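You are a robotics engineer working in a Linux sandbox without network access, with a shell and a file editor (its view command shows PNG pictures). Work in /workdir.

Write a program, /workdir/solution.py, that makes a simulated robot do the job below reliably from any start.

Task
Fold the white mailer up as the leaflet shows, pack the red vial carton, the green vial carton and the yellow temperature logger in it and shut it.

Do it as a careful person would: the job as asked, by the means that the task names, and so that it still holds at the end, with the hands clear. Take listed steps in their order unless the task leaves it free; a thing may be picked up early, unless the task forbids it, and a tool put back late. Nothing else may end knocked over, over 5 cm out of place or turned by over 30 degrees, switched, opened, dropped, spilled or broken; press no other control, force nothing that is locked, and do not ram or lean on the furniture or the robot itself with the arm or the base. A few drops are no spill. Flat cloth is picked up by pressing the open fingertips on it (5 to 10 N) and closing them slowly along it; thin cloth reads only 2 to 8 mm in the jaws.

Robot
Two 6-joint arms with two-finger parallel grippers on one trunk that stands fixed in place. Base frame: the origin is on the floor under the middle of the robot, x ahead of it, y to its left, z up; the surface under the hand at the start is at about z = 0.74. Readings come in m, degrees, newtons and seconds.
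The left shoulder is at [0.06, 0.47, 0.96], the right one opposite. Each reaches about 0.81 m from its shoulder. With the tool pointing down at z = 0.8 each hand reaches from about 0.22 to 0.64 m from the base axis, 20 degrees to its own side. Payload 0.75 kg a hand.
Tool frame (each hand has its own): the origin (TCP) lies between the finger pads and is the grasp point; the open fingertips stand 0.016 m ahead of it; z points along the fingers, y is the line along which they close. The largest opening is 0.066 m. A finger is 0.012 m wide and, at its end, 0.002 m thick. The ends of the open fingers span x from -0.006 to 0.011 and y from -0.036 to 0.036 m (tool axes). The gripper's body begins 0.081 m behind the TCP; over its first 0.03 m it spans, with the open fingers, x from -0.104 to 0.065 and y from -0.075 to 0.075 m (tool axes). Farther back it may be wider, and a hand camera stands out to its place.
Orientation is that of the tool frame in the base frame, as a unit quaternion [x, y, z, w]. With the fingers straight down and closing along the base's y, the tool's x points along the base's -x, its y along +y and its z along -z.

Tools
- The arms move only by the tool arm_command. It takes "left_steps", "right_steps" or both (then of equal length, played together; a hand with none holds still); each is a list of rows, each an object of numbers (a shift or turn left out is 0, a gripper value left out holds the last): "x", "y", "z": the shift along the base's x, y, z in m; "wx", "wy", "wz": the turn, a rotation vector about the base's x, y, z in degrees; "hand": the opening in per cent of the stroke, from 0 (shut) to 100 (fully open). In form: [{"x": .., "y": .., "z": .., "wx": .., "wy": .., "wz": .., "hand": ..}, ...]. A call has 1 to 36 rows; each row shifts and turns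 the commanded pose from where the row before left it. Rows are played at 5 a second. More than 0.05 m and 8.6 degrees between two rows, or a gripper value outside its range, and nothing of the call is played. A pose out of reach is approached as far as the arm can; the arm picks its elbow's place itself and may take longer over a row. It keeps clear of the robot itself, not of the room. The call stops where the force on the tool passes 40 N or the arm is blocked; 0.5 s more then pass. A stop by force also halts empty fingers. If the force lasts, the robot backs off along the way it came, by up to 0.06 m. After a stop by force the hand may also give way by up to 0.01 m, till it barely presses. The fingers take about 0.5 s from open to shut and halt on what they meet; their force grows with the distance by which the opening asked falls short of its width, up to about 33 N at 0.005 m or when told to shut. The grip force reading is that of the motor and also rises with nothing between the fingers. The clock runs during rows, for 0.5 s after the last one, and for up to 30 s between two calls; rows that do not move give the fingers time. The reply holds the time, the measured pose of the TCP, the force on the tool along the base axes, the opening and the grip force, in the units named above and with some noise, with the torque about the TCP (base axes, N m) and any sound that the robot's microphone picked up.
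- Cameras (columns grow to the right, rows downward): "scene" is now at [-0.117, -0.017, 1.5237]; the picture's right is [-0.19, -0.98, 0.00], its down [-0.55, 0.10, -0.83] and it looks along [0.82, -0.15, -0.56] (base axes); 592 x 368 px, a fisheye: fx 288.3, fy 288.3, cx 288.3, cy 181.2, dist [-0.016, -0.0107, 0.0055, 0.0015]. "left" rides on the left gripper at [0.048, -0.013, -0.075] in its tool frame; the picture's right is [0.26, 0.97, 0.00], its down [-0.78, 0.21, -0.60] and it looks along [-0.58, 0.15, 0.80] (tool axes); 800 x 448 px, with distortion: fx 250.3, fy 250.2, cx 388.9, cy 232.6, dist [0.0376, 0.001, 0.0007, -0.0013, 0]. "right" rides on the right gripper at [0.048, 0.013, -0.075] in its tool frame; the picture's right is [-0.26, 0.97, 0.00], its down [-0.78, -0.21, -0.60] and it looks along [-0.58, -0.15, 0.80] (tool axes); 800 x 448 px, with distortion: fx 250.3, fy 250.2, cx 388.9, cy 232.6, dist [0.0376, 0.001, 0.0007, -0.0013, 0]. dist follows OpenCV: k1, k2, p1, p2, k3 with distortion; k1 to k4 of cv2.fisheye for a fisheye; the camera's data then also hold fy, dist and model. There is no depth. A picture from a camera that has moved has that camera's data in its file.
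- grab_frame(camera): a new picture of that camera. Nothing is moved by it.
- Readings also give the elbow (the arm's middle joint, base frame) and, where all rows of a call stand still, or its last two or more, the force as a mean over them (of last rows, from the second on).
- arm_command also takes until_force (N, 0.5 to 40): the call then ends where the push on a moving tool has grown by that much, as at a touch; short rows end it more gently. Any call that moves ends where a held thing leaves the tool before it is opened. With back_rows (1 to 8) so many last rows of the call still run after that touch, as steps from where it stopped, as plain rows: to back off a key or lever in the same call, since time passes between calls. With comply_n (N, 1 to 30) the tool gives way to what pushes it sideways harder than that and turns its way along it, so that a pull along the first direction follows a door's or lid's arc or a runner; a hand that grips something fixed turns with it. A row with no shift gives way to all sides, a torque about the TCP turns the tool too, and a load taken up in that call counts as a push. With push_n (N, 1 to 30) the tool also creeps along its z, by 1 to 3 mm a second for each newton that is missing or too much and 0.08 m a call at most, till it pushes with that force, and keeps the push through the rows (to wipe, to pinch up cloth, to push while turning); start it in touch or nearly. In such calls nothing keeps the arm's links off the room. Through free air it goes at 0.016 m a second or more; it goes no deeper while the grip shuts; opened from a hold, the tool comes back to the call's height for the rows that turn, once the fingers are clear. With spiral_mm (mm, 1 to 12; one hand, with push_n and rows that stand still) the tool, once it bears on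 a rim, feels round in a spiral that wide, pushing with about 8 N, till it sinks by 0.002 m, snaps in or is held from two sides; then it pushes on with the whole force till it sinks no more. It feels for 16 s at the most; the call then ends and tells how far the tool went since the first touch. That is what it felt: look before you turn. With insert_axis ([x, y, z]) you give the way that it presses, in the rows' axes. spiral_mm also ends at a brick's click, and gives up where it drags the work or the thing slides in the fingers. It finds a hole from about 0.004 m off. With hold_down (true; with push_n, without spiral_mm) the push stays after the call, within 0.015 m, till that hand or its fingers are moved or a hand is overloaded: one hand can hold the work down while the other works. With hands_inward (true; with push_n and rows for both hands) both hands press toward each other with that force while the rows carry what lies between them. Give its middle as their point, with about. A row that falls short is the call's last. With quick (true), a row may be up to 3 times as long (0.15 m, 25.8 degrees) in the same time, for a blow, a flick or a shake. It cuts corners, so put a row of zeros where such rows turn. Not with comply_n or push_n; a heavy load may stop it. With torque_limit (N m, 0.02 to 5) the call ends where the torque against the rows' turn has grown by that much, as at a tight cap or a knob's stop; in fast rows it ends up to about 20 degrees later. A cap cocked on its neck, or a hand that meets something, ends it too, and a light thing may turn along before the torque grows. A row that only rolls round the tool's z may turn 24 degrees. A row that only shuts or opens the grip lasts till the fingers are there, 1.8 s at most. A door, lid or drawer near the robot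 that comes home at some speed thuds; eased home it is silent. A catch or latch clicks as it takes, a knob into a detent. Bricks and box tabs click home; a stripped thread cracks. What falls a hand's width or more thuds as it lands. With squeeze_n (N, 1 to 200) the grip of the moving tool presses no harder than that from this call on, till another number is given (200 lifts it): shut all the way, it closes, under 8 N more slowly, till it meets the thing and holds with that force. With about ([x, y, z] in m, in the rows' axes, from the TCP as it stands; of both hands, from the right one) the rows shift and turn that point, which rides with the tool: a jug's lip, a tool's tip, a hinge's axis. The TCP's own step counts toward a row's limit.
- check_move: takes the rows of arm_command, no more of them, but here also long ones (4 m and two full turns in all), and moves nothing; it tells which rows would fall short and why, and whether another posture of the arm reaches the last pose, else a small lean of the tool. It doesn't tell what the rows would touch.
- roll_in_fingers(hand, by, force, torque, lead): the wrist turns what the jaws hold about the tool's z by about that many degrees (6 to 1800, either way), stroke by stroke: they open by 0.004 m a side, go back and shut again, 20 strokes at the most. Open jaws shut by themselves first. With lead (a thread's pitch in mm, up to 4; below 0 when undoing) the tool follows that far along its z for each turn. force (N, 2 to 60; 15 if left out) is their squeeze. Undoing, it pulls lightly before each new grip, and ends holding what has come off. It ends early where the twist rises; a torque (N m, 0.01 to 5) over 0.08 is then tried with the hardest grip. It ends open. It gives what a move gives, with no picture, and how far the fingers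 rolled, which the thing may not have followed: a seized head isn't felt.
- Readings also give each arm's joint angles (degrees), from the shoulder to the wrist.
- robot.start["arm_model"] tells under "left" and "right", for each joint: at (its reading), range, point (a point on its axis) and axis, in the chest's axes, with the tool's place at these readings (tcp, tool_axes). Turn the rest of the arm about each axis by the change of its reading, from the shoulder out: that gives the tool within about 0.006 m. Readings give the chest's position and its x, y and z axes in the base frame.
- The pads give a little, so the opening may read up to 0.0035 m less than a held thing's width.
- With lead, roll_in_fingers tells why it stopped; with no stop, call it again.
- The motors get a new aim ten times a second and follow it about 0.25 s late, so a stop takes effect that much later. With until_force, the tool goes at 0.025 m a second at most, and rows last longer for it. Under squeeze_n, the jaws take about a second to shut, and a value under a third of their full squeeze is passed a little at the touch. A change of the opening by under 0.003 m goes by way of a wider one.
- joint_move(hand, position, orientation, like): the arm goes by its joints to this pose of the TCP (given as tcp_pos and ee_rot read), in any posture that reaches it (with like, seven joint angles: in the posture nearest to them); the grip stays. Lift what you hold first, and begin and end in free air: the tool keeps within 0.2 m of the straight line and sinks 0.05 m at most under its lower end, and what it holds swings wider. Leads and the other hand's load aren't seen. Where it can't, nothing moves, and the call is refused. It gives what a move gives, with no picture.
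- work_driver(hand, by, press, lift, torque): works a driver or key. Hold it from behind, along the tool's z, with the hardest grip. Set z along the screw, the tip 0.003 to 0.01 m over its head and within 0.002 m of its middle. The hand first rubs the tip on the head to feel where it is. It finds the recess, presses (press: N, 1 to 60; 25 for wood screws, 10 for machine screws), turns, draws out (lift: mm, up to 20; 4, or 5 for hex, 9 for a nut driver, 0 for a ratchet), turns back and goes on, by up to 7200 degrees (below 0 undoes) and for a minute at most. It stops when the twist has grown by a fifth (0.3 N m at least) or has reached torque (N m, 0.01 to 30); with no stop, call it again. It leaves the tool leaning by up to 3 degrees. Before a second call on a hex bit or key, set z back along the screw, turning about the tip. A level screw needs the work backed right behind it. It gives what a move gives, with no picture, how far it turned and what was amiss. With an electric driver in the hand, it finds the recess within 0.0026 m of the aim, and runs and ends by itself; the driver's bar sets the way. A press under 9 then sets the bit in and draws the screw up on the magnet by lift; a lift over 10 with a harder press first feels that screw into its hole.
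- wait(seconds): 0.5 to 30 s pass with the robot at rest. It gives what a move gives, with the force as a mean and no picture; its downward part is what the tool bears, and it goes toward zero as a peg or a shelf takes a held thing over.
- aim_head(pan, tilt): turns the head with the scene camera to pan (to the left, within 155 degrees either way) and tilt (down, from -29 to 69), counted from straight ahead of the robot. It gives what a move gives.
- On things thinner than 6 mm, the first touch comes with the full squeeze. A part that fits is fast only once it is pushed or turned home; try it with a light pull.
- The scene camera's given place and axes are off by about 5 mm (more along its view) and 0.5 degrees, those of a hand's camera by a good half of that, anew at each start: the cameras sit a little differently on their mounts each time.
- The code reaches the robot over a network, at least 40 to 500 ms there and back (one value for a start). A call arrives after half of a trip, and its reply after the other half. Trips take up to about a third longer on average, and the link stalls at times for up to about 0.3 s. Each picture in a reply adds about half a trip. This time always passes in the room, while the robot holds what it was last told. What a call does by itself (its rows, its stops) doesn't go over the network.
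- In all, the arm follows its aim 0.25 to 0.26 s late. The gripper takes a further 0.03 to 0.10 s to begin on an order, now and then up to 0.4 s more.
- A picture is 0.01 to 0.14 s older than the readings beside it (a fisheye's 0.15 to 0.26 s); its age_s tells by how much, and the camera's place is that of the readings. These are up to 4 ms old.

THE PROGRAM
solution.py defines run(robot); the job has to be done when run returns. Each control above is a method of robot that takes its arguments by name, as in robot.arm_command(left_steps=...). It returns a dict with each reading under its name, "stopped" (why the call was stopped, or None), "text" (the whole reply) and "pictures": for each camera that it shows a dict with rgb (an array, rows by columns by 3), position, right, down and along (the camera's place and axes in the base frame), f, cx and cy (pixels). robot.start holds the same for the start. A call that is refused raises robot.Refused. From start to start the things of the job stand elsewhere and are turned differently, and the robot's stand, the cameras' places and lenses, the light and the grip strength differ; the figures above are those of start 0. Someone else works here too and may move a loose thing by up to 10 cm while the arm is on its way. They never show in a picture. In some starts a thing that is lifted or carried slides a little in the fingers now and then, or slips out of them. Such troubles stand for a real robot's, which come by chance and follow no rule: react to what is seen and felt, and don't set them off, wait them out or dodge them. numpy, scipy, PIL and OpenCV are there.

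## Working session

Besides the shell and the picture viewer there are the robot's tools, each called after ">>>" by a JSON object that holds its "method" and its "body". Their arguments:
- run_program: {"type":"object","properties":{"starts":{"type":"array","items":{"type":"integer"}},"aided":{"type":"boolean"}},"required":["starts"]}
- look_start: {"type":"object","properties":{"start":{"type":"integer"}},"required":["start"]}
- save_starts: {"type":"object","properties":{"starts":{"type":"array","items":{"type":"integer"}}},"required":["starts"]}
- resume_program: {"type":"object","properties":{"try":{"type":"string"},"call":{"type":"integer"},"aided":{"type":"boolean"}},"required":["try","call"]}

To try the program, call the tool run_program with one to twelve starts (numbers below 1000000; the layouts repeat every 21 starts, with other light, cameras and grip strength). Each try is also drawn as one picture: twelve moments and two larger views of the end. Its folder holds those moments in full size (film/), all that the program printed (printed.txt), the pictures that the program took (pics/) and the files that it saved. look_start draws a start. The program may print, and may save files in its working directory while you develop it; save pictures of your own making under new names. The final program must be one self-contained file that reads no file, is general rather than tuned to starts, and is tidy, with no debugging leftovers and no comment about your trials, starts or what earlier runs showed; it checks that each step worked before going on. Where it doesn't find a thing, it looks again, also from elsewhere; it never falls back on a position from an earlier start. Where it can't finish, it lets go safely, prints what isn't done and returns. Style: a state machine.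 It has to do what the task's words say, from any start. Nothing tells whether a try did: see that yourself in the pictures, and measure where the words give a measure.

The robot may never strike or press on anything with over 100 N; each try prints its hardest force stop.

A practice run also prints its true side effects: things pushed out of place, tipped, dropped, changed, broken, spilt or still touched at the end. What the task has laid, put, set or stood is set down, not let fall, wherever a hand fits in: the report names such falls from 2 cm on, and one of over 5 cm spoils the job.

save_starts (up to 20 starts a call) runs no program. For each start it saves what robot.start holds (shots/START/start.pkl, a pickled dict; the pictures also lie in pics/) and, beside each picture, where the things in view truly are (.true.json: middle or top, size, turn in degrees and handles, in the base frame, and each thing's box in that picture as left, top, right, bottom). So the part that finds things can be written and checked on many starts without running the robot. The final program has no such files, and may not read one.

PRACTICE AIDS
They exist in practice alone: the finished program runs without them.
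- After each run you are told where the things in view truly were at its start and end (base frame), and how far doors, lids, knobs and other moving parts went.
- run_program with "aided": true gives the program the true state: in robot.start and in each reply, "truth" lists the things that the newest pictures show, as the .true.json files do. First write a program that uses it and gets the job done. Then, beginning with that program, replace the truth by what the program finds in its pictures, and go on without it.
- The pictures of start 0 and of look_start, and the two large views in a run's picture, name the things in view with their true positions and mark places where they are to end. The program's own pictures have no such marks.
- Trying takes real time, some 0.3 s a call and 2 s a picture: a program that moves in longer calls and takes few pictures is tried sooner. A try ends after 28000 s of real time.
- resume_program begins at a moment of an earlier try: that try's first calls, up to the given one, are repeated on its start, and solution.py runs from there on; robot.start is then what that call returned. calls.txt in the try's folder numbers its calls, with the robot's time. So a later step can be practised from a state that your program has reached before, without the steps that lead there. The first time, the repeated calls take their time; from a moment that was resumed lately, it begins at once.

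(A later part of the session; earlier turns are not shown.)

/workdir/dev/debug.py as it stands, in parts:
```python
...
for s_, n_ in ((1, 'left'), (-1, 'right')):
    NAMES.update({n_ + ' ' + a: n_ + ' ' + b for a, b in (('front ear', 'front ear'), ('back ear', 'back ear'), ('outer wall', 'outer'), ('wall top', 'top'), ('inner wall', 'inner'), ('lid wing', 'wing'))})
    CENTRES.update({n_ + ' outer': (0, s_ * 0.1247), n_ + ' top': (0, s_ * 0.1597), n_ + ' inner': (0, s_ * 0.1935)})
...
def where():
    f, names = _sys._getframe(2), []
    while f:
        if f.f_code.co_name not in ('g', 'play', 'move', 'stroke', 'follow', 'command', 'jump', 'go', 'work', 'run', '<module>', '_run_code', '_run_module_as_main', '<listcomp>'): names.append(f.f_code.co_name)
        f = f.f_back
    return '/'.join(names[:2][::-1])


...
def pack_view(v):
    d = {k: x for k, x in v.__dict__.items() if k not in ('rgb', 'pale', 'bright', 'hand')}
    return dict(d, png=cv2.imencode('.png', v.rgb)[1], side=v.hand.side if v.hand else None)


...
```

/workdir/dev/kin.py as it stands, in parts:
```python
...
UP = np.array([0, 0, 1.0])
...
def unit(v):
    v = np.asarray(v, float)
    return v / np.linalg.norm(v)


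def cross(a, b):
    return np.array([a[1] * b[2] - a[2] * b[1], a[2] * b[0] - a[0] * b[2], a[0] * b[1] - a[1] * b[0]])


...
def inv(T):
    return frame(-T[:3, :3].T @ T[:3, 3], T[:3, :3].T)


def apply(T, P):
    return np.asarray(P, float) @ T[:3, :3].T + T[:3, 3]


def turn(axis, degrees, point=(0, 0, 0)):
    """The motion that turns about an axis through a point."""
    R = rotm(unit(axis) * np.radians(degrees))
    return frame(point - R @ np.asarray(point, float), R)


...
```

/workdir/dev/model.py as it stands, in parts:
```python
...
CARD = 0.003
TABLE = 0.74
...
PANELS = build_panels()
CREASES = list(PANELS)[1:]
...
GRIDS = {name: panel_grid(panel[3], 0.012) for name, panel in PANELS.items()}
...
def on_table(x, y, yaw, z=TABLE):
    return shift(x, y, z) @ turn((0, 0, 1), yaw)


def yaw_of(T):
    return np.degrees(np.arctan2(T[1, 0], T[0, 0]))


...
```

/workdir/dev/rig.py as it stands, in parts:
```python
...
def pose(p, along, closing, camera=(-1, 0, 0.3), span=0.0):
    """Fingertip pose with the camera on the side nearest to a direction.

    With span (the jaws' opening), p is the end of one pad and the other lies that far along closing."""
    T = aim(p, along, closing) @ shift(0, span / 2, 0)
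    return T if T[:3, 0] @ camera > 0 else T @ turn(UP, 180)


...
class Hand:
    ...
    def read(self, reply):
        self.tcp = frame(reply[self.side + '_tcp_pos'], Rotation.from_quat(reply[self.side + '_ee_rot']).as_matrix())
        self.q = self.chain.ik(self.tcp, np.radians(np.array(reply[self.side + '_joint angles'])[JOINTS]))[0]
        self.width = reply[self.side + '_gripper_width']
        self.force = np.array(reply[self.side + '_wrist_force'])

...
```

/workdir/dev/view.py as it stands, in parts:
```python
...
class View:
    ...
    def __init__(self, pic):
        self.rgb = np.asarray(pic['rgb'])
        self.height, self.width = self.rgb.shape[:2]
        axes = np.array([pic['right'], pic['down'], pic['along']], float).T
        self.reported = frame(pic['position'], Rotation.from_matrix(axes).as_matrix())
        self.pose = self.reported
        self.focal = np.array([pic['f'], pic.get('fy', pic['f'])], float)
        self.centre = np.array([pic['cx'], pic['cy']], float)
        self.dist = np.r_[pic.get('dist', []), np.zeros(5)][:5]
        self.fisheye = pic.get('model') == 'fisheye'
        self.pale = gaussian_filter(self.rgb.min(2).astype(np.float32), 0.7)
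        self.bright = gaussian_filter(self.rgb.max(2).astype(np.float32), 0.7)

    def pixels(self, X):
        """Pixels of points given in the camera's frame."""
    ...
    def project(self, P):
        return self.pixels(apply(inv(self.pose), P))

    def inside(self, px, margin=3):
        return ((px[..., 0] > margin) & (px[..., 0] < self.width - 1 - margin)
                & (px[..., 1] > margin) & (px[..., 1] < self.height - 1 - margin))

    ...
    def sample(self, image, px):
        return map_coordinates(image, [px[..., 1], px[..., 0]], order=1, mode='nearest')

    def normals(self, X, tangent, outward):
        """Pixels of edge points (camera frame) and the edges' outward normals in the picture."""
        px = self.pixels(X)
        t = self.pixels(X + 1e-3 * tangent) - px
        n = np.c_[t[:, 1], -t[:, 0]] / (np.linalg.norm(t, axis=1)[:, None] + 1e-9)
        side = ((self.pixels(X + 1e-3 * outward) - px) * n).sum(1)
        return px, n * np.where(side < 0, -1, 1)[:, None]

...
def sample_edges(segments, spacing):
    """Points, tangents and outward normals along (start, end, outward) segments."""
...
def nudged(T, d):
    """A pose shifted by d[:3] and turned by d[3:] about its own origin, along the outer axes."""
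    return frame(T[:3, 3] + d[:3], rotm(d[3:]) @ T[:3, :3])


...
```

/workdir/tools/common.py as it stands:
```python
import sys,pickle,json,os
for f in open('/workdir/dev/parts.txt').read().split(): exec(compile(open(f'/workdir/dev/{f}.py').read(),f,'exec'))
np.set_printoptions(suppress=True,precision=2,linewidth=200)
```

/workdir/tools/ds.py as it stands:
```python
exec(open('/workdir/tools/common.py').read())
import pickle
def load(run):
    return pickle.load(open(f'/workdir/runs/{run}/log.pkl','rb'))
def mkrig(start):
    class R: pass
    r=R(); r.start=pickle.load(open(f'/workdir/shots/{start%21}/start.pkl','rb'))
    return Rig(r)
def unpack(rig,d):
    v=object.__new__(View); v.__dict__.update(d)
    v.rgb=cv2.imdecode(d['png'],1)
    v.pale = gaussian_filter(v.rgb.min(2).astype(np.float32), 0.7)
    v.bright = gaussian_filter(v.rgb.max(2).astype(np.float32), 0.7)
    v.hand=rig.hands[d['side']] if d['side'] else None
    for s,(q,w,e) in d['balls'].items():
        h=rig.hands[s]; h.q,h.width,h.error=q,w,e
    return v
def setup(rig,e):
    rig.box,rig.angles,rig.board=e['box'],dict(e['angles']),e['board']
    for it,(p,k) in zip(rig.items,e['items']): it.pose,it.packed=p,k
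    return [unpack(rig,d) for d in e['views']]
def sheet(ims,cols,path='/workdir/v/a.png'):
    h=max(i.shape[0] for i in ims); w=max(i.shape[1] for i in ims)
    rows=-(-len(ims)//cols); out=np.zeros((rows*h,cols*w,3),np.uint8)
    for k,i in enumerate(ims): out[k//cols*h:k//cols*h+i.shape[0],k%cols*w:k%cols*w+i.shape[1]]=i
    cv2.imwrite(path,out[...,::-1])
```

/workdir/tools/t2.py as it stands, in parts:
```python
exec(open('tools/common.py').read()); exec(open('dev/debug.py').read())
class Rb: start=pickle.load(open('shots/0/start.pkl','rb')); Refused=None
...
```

View /workdir/v/a.png

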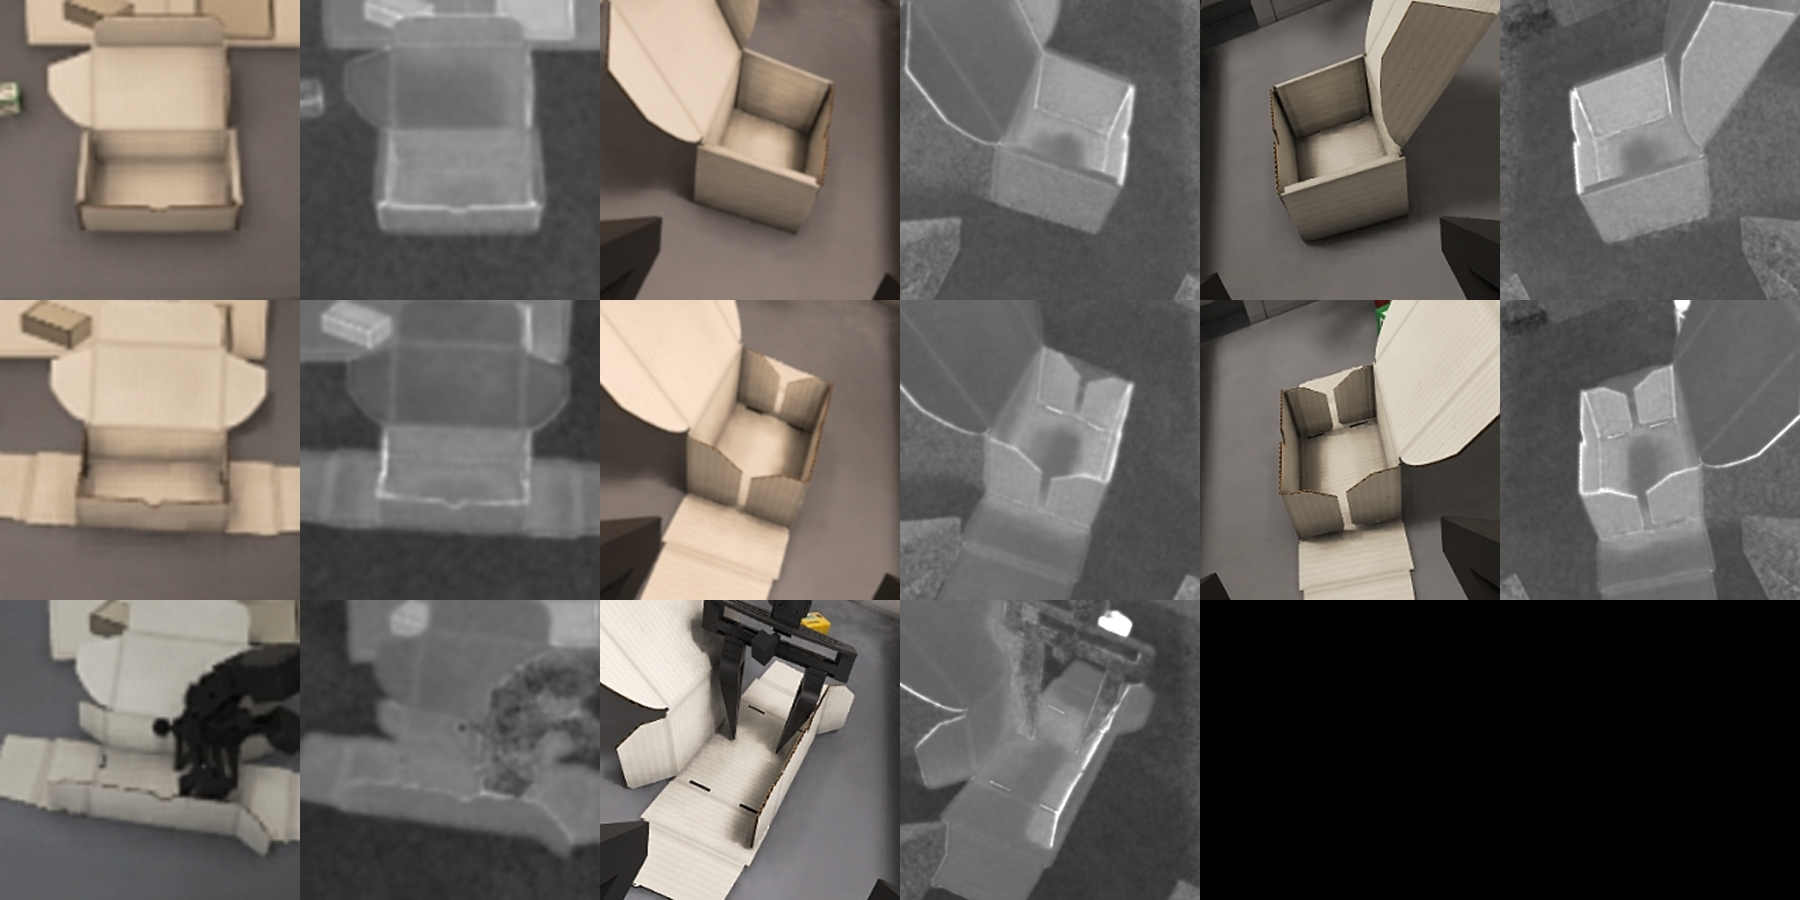

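```bash
cd /workdir && python3 - <<'E'
s=open('dev/view.py').read()
s=s.replace("""        self.pale = gaussian_filter(self.rgb.min(2).astype(np.float32), 0.7)
        self.bright = gaussian_filter(self.rgb.max(2).astype(np.float32), 0.7)
""","""        self.develop()

    def develop(self):
        \"\"\"Card is lighter than the table where it is lit, and warmer in colour where it is not.\"\"\"
        rgb = gaussian_filter(self.rgb.astype(np.float32), (0.7, 0.7, 0))
        self.pale, self.bright = rgb.min(2), rgb.max(2)
        self.light = np.log(rgb.mean(2) + 8)
        self.card = self.light + 6 * np.log((rgb[..., 0] + rgb[..., 1] + 16) / (2 * rgb[..., 2] + 16))
""")
open('dev/view.py','w').write(s)
s=open('tools/ds.py').read()
s=s.replace("""    v.pale = gaussian_filter(v.rgb.min(2).astype(np.float32), 0.7)
    v.bright = gaussian_filter(v.rgb.max(2).astype(np.float32), 0.7)
""","    v.develop()\n")
open('tools/ds.py','w').write(s)
s=open('dev/debug.py').read()
s=s.replace("('rgb', 'pale', 'bright', 'hand')","('rgb', 'pale', 'bright', 'hand', 'light', 'card')")
open('dev/debug.py','w').write(s)
E
cat > dev/track.py <<'E'


# ---------------------------------------------------------------- following the mailer as it is folded

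def panel_rims():
    """Points round all panels of the flat blank: panel, place, tangent, outward normal, and crease (-1 if cut)."""
    parts = []
    for k, (name, (parent, _, _, outline)) in enumerate(PANELS.items()):
        middle, segments = np.r_[outline.mean(0), CARD / 2], []
        for a, b in zip(outline, np.roll(outline, -1, 0)):
            a, b = np.r_[a, CARD / 2], np.r_[b, CARD / 2]
            out = unit(cross(b - a, UP))
            segments.append((a, b, out * np.sign(out @ (a - middle))))
        for p, t, n in zip(*sample_edges(segments, 0.005)):
            kin = [m for m in PANELS if (m == parent or PANELS[m][0] == name)
                   and cv2.pointPolygonTest(np.float32(PANELS[m][3]), tuple((p + 0.002 * n)[:2]), False) > 0]
            crease = -1 if not kin else CREASES.index(name if kin[0] == parent else kin[0])
            tab, notch = abs(p[1]) > 0.22 and 0.014 < abs(p[0]) < 0.04, p[0] < -0.11 and abs(p[1]) < 0.013
            if not tab and not notch:
                parts.append((k, p, t, n, crease))
    return [np.array(column) for column in zip(*parts)]


def panel_bounds():
    """For each panel the lines (normal, offset) that bound it."""
    bounds = np.zeros((len(PANELS), 10, 3))
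    for k, panel in enumerate(PANELS.values()):
        hull = cv2.convexHull(np.float32(panel[3]))[:, 0].astype(float)
        for i, (a, b) in enumerate(zip(hull, np.roll(hull, -1, 0))):
            normal = unit((b[1] - a[1], a[0] - b[0]))
            bounds[k, i] = *normal, -normal @ a
    return bounds


def carried_by(name):
    return [] if name == 'floor' else [name] + carried_by(PANELS[name][0])


RIMS, BOUNDS = panel_rims(), panel_bounds()
CARRIED = np.array([[crease in carried_by(name) for crease in CREASES] for name in PANELS])
SWING = {'front': (0, 172), 'back': (0, 172), 'lid': (-100, 96), 'tuck': (-20, 128), 'ear': (-60, 120),
         'outer': (0, 100), 'top': (-12, 100), 'inner': (-12, 112), 'wing': (-40, 120)}


def panel_poses(box, angles):
    poses = {}
    for name, (parent, point, axis, _) in PANELS.items():
        poses[name] = poses[parent] @ turn(axis, angles[name], point) if parent else box
    return np.array(list(poses.values()))


def depths(poses, eye, points):
    """For rays from the eye through points: the share of the way at which each panel is met (inf if never)."""
    R, origin = poses[:, :3, :3], poses[:, None, :3, 3]
    start, way = (eye - origin) @ R, (points - eye) @ R
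    share = (CARD / 2 - start[..., 2]) / (way[..., 2] + 1e-12)
    hit = start[..., :2] + share[..., None] * way[..., :2]
    within = (BOUNDS[..., :2] @ hit.transpose(0, 2, 1) + BOUNDS[..., 2:]).max(1) <= 0
    return np.where(within & (share > 0), share, np.inf)


class Sight:
    """The edges of the mailer that one picture should show, and how well it does show them."""

    def __init__(self, rig, view):
        self.view, self.told, self.board = view, view.pose, rig.board
        self.sigma = np.repeat((0.0015, np.radians(0.3)) if view.hand else (0.0007, np.radians(0.06)), 3)
        self.blur = 1.0 if view.hand else 1.3
        balls = [hand.balls(hand.q) for hand in rig.hands.values()]
        balls += [(apply(item.pose, [(x, 0, item.size[2] / 2) for x in (-0.018, 0.018)]), [0.026] * 2)
                  for item in rig.items if item.pose is not None]
        centres, radii = np.vstack([b[0] for b in balls]) - view.pose[:3, 3], np.concatenate([b[1] for b in balls])
        ahead = np.linalg.norm(centres, axis=1) > radii + 0.02
        self.centres, self.radii = centres[ahead], radii[ahead]

    def lay(self, poses, angles):
        """Finds the edge points that are in view, and which of them stand out against the table."""
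        view, (panel, P, T, N, crease) = self.view, RIMS
        eye, R = view.pose[:3, 3], poses[panel, :3, :3]
        P, T, N, Z = (R @ P[..., None])[..., 0] + poses[panel, :3, 3], (R @ T[..., None])[..., 0], (R @ N[..., None])[..., 0], R[..., 2]
        far = np.linalg.norm(P - eye, axis=1)
        ray = (P - eye) / far[:, None]
        across = np.cross(T, ray)
        length = np.linalg.norm(across, axis=1)
        across *= (np.sign((across * N).sum(1)) / (length + 1e-9))[:, None]
        along = ray @ self.centres.T
        masked = ((self.centres ** 2).sum(1) - along ** 2 < self.radii ** 2) & (along > 0) & (along < far[:, None] + 0.01)
        keep = np.flatnonzero((length > 0.3) & ~masked.any(1) & (ray @ view.pose[:3, 2] > 0.3) & view.inside(view.project(P), 6))
        keep = keep[depths(poses, eye, P[keep]).min(0) > 1 - 0.002 / far[keep]]
        P, T, Z, across, ray, far, panel, crease, length = (a[keep] for a in (P, T, Z, across, ray, far, panel, crease, length))
        rim = P + Z * np.sign((Z * across).sum(1))[:, None] * CARD / 2
        face = P - Z * np.sign((Z * ray).sum(1))[:, None] * CARD / 2
        beyond = rim + across * (0.001 + 2 * far / view.focal[0])[:, None]
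        foot = eye + ray * ((TABLE - eye[2]) / np.minimum(ray[:, 2], -1e-3))[:, None]
        free = np.isinf(depths(poses, eye, beyond).min(0)) & (foot[:, 0] < self.board - 0.01) & (np.abs(foot[:, 1]) < 0.9)
        bent = np.r_[np.abs([angles[name] for name in CREASES]), 180][crease] > 30
        use = free | bent
        self.points, self.free, self.panel = np.where(free[:, None], rim, face)[use], free[use], panel[use]
        self.weight = (length * np.minimum(1, 0.005 * view.focal[0] / far / 2.5))[use]
        camera = view.pose[:3, :3]
        self.px, self.normal = view.normals(apply(inv(view.pose), self.points), T[use] @ camera, across[use] @ camera)

    def contrast(self, px, normal, free, span):
        """How much like the expected edges the picture is at these pixels; about 1 for a clear edge."""
        inner, outer, view = px - span * normal, px + span * normal, self.view
        step = (view.sample(view.card, inner[..., free, :]) - view.sample(view.card, outer[..., free, :])) / 0.5
        shade = np.abs(view.sample(view.light, inner[..., ~free, :]) - view.sample(view.light, outer[..., ~free, :])) / 0.25
        out = np.zeros(px.shape[:-1])
        out[..., free], out[..., ~free] = step, shade
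        return out

    def score(self, motions=None, span=1.5, every=1):
        """The evidence for the edges as laid, or for each of several motions of them."""
        points, normal, free, weight = (a[::every] for a in (self.points, self.normal, self.free, self.weight))
        if motions is None:
            px = self.px[::every]
        else:
            M = inv(self.view.pose) @ motions
            px = self.view.pixels(points @ M[:, :3, :3].transpose(0, 2, 1) + M[:, None, :3, 3])
        found = np.clip(self.contrast(px, normal, free, span * self.blur), -0.5, 1) * self.view.inside(px)
        return (found - 0.35) @ (weight * np.where(free, 1, 0.6))

    def offsets(self, reach):
        """How far outward of each point its edge lies in the picture, and the weight of that finding."""
        s = np.arange(-reach, reach + 0.1, 0.5)
        line = self.contrast(self.px + s[:, None, None] * self.normal, self.normal, self.free, self.blur)
        k, i = np.argmax(line * (1 - 0.5 * (s[:, None] / reach) ** 2), 0).clip(1, len(s) - 2), np.arange(len(self.px))
        bend = line[k - 1, i] - 2 * line[k, i] + line[k + 1, i]
        fine = 0.25 * (line[k - 1, i] - line[k + 1, i]) / np.where(bend < -1e-6, bend, -1e9)
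        return s[k] + fine.clip(-0.5, 0.5), np.clip(2 * line[k, i] - 0.4, 0, 1) * self.weight * np.where(self.free, 1, 0.4)


def lay_all(sights, box, angles):
    poses = panel_poses(box, angles)
    for sight in sights:
        sight.lay(poses, angles)
    return poses


def search_pose(sights, box, angles, far, step, swing, notch):
    """The best of the mailer's places on a grid round the given one."""
    lay_all(sights, box, angles)
    shifts, turns = np.arange(-far, far + 1e-6, step), np.arange(-swing, swing + 1e-6, notch)
    trials = np.stack(np.meshgrid(shifts, shifts, turns), -1).reshape(-1, 3)
    places = np.array([turn(UP, a) for a in turns])[np.searchsorted(turns, trials[:, 2])]
    places[:, :2, 3] = trials[:, :2]
    score = sum(sight.score(box @ places @ inv(box), step / 0.002, 1 + len(sight.px) // 150) for sight in sights)
    return box @ places[np.argmax(score - 2 * ((trials / (far, far, swing)) ** 2).sum(1))]


def search_angle(sights, box, angles, name):
    """The best of a crease's angles."""
    def merit(angle):
        trial = dict(angles, **{name: angle})
        poses = lay_all(sights, box, trial)
        low = min(apply(T, GRIDS[panel])[:, 2].min() for T, panel in zip(poses, PANELS))
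        return sum(sight.score(span=2) for sight in sights) - 2 * min(1, abs(angle - angles[name]) / 30) - 50 * (low < TABLE - 0.006)

    low, high = SWING[name.split()[-1]]
    return max(np.r_[angles[name], np.arange(low, high + 1, 4.0)], key=merit)


def refine(sights, box, angles, loose):
    """Lays the model's edges on the pictures' by least squares over pose, angles and small errors of the cameras."""
    size = 3 + len(CREASES)
    sigma = np.r_[0.01, 0.01, 0.1, np.radians([10 if name in loose else 2.5 for name in CREASES]),
                  np.concatenate([sight.sigma for sight in sights])]
    x, start, first = np.zeros(len(sigma)), box, angles
    for reach in (5, 4, 3, 2, 2):
        poses = lay_all(sights, box, angles)
        axes = np.array([T[:3, :3] @ PANELS[name][2] for T, name in zip(poses[1:], CREASES)])
        hinges = np.array([apply(T, PANELS[name][1]) for T, name in zip(poses[1:], CREASES)])
        rows, wanted, weights = [], [], []
        for i, sight in enumerate(sights):
            view, P = sight.view, sight.points
            G = np.stack([((view.project(P + d) - sight.px) * sight.normal).sum(1) / 1e-4 for d in np.eye(3) * 1e-4], 1)
            J = np.zeros((len(P), len(x)))
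            J[:, :2], J[:, 2] = G[:, :2], np.cross(P - box[:3, 3], G)[:, 2]
            J[:, 3:size] = (np.cross(P[:, None] - hinges, G[:, None]) * axes).sum(2) * CARRIED[sight.panel]
            J[:, size + 6 * i:size + 6 * i + 6] = -np.c_[G, np.cross(P - view.pose[:3, 3], G)]
            offset, weight = sight.offsets(reach)
            rows.append(J), wanted.append(offset), weights.append(weight)
        J, wanted, weights, change = np.vstack(rows), np.concatenate(wanted), np.concatenate(weights), 0 * x
        for scale in (reach, reach / 2, reach / 3, reach / 3):
            w = 0.5 * weights / (1 + ((wanted - J @ change) / scale) ** 2) ** 2
            change = np.linalg.solve(J.T @ (J * w[:, None]) + np.diag(sigma ** -2.0), J.T @ (w * wanted) - x / sigma ** 2)
        x = x + change
        box = on_table(*(start[:2, 3] + x[:2]), yaw_of(start) + np.degrees(x[2]))
        angles = {name: first[name] + turned for name, turned in zip(CREASES, np.degrees(x[3:size]))}
        for sight, d in zip(sights, x[size:].reshape(-1, 6)):
            sight.view.pose = nudged(sight.told, d)
    return box, angles


def agreement(sights, box, angles):
    """The share of the mailer's outline that the pictures show where the model has it."""
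    lay_all(sights, box, angles)
    found = np.concatenate([(s.contrast(s.px, s.normal, s.free, 1.5 * s.blur) > 0.5)[s.free] for s in sights])
    return found.sum() / (len(found) + 10)


def track(rig, views, loose):
    """Updates the mailer's pose and angles from pictures; the loose creases may have turned by any amount."""
    sights = [Sight(rig, view) for view in views]
    box, angles = rig.box, dict(rig.angles)
    box = search_pose(sights, box, angles, 0.016, 0.004, 12, 2)
    for name in loose:
        angles[name] = search_angle(sights, box, angles, name)
    rig.box, rig.angles = refine(sights, box, angles, loose)
    rig.sights = sights
    return agreement(sights, rig.box, rig.angles)


def find_items(rig, view): pass
def find_board(rig, view): pass
def sight_item(rig, item, hand): pass
E
cat > tools/tt.py <<'E'
# tt.py RUN[,RUN] [entries] [draw]
exec(open('/workdir/tools/ds.py').read())
import time
short = lambda n: n.replace('left ', 'L').replace('right ', 'R').replace('front ear', 'fe').replace('back ear', 'be')
sel=[int(x) for x in sys.argv[2].split(',')] if len(sys.argv)>2 and sys.argv[2]!='all' else None
ims=[]; errs=[]
def draw(s):
    v=s.view; lo=np.maximum(s.px.min(0)-15,0).astype(int) if len(s.px) else np.array([0,0]); hi=(s.px.max(0)+15).astype(int) if len(s.px) else np.array([300,300])
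    c=v.rgb[lo[1]:hi[1],lo[0]:hi[0]]; k=min(600/c.shape[1],480/c.shape[0])
    im=cv2.resize(c,None,fx=k,fy=k,interpolation=cv2.INTER_CUBIC)
    for p,f in zip(s.px,s.free): cv2.circle(im,tuple(np.round((p-lo+.5)*k-.5).astype(int)),1,(255,0,0) if f else (0,90,255),-1)
    return im
for run in sys.argv[1].split(','):
    D=load(run); rig=mkrig(int(run.split('start')[1]))
    for i,e in enumerate(D['log']):
        if e['kind']!='track' or (sel and i not in sel): continue
        vs=setup(rig,e); t=time.process_time()
        try: q=track(rig,vs,e['loose'])
        except Trouble as x: print(i,x); continue
        B,ang=e['true']; s=''
        if B is not None:
            d=inv(B)@rig.box; errs.append([*d[:2,3]*1e3,yaw_of(d)]); s='%.1f %.1f %.1f'%tuple(errs[-1])
        print(i,e['state'],''.join((v.side or 's')[0] for v in vs),f'q{q:.2f} {time.process_time()-t:.1f}s',s,' '.join(f"{short(n)}{'*' if n in e['loose'] else ''}={a:.0f}{rig.angles[n]-a:+.0f}" for n,a in ang.items() if n in e['loose'] or abs(rig.angles[n]-a)>4))
        if 'draw' in sys.argv: ims+=[draw(s) for s in rig.sights]+[np.zeros((1,1,3),np.uint8)]*(3-len(vs))
print('mean',np.mean(errs,0),'sd',np.std(errs,0))
if ims: sheet(ims,3)
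E
python3 tools/tt.py 082_start1
```

```text
1 lay out slr q0.92 0.2s 1.5 -1.5 0.1 
5 clear table slr q0.92 0.2s 1.3 -1.4 0.1 
6 back wall sl q0.89 0.1s 2.4 -0.5 0.1 
7 back wall sl q0.86 0.2s 3.5 -0.8 0.2 Lbe*=22+1
8 back wall sr q0.76 0.2s 1.1 -3.9 0.0 back*=149-27 Lwing=-12+12
9 back wall slr q0.88 0.5s 2.1 -0.9 0.1 
10 lid back slr q0.92 0.2s 0.8 -2.6 0.0 
11 lid back sl q0.93 0.1s 0.9 -1.4 -0.1 
12 lid back slr q0.94 0.7s 0.8 -1.7 0.1 
13 front wall sl q0.92 0.1s 1.4 -0.3 0.0 
14 front wall sl q0.95 0.2s 1.2 -1.0 0.1 Lfe*=23+1
15 front wall sr q0.92 0.2s 0.5 -3.1 0.2 front*=149+1
16 front wall slr q0.95 0.6s 0.7 -2.3 -0.0 
17 left ears slr q0.95 0.2s 1.4 -1.9 0.0 
18 left ears sl q0.95 0.1s 1.9 -0.8 0.0 
19 left ears sl q0.95 0.3s 3.1 0.3 0.2 Lfe*=90+1
20 left ears sl q0.95 0.3s 2.9 0.9 0.1 Lbe*=90-0
21 right ears slr q0.95 0.6s 2.4 -1.0 0.1 
22 right ears sr q0.95 0.1s 1.2 -3.9 0.0 
23 right ears sr q0.94 0.3s 2.0 -4.3 -0.0 Rfe*=90+3
24 right ears sr q0.94 0.3s 1.8 -5.1 -0.1 Rbe*=90+3
25 right side slr q0.93 0.2s 1.2 -1.9 0.1 
26 right side sr q0.94 0.1s 1.7 -4.7 -0.0 
27 right side sr q0.94 0.4s 1.9 -3.9 -0.0 Router*=5+2 Rtop*=5-2 Rinner*=5+0
28 right side sr q0.92 0.4s 1.3 -4.0 -0.1 Rtop*=8-4 Rinner*=7+4
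29 right side sr q0.94 0.4s 1.5 -3.0 0.1 Router*=90-3 Rinner*=98+2
30 left side slr q0.94 0.5s 1.2 -1.6 0.3 
31 left side sl q0.95 0.1s 2.1 -1.1 0.5 
32 left side sl q0.95 0.4s 2.4 -1.2 0.3 Ltop*=6-1 Linner*=4-1 Louter*=4+2
33 left side sl q0.77 0.4s 3.0 -0.7 0.2 Ltop*=9-4 Linner*=6+5 Louter*=29+1
34 left side sl q0.94 0.4s 2.3 -2.5 0.5 Ltop*=80+9 Linner*=99+1 Louter*=90-2
35 right wing slr q0.91 0.8s 1.7 -2.3 0.1 
36 right wing sr q0.96 0.1s 1.6 -3.9 0.1 
37 right wing sr q0.94 0.4s 1.9 -4.5 0.1 lid*=-41-4
38 right wing sr q0.96 0.4s 2.3 -4.1 -0.1 lid*=-44-0
39 left wing slr q0.91 0.4s 2.1 -2.9 -0.1 
40 left wing sl q0.94 0.1s 2.3 -3.1 0.5 
41 left wing sl q0.91 0.4s 2.2 -3.4 -0.1 lid*=-46-1
42 logger slr q0.88 0.2s 1.7 -2.7 -0.0 
44 logger slr q0.91 0.2s 1.6 -2.7 0.0 
46 green slr q0.92 0.3s 1.6 -2.8 -0.0 
48 red slr q0.88 0.2s 1.9 -2.8 -0.0 
49 shut sr q0.93 0.1s 1.8 -1.0 -0.2 Ltop=93-13 Linner=88+11
50 shut sl q0.88 0.4s 2.4 -3.2 -0.0 lid*=29+0 tuck*=103-23
51 shut slr q0.87 0.7s 2.3 -2.9 -0.1 lid*=91-1
mean [ 1.8  -2.31  0.07] sd [0.66 1.4  0.16]
```

```bash
cd /workdir && python3 tools/tt.py 082_start0 | cut -c1-150; python3 tools/tt.py 082_start1 8,33,50 draw
```

```text
1 lay out slr q0.92 0.2s 2.9 -3.9 -0.7 
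4 clear table slr q0.92 0.2s 2.9 -3.8 -0.7 
5 back wall sl q0.88 0.1s 3.0 -2.8 -0.7 
6 back wall sl q0.85 0.2s 2.8 -2.3 -0.9 Lbe*=24-1
7 back wall sr q0.82 0.2s 3.2 -4.3 -0.6 back*=148-0
8 back wall slr q0.87 0.5s 3.0 -2.5 -0.6 
9 lid back slr q0.95 0.2s 2.1 -4.9 -0.7 
10 lid back sl q0.94 0.1s 2.0 -3.5 -0.9 
11 lid back slr q0.96 0.5s 1.9 -4.7 -0.7 
12 front wall sl q0.95 0.1s 2.2 -3.3 -0.8 
13 front wall sl q0.95 0.2s 2.1 -3.3 -0.8 Lfe*=23+1
14 front wall sr q0.95 0.3s 1.2 -4.9 -0.5 front*=147+1
15 front wall slr q0.96 0.6s 1.5 -5.1 -0.7 
16 left ears sl q0.97 0.1s 2.2 -3.2 -0.8 
17 left ears sl q0.96 0.3s 2.5 -2.8 -0.6 Lfe*=5-6 front=94-5
18 left ears sl q0.97 0.3s 2.8 -2.6 -0.6 Lfe*=90-4
19 left ears sl q0.91 0.2s 2.7 -2.6 -0.8 Lbe*=6-2
20 left ears sl q0.96 0.2s 2.5 -2.8 -0.6 Lbe*=8-1
mean [ 2.41 -3.52 -0.72] sd [0.53 0.9  0.09]
8 back wall sr q0.76 0.2s 1.1 -3.9 0.0 back*=149-27 Lwing=-12+12
33 left side sl q0.77 0.4s 3.0 -0.7 0.2 Ltop*=9-4 Linner*=6+5 Louter*=29+1
50 shut sl q0.88 0.4s 2.4 -3.2 -0.0 lid*=29+0 tuck*=103-23
mean [ 2.17 -2.61  0.08] sd [0.79 1.36 0.12]
```

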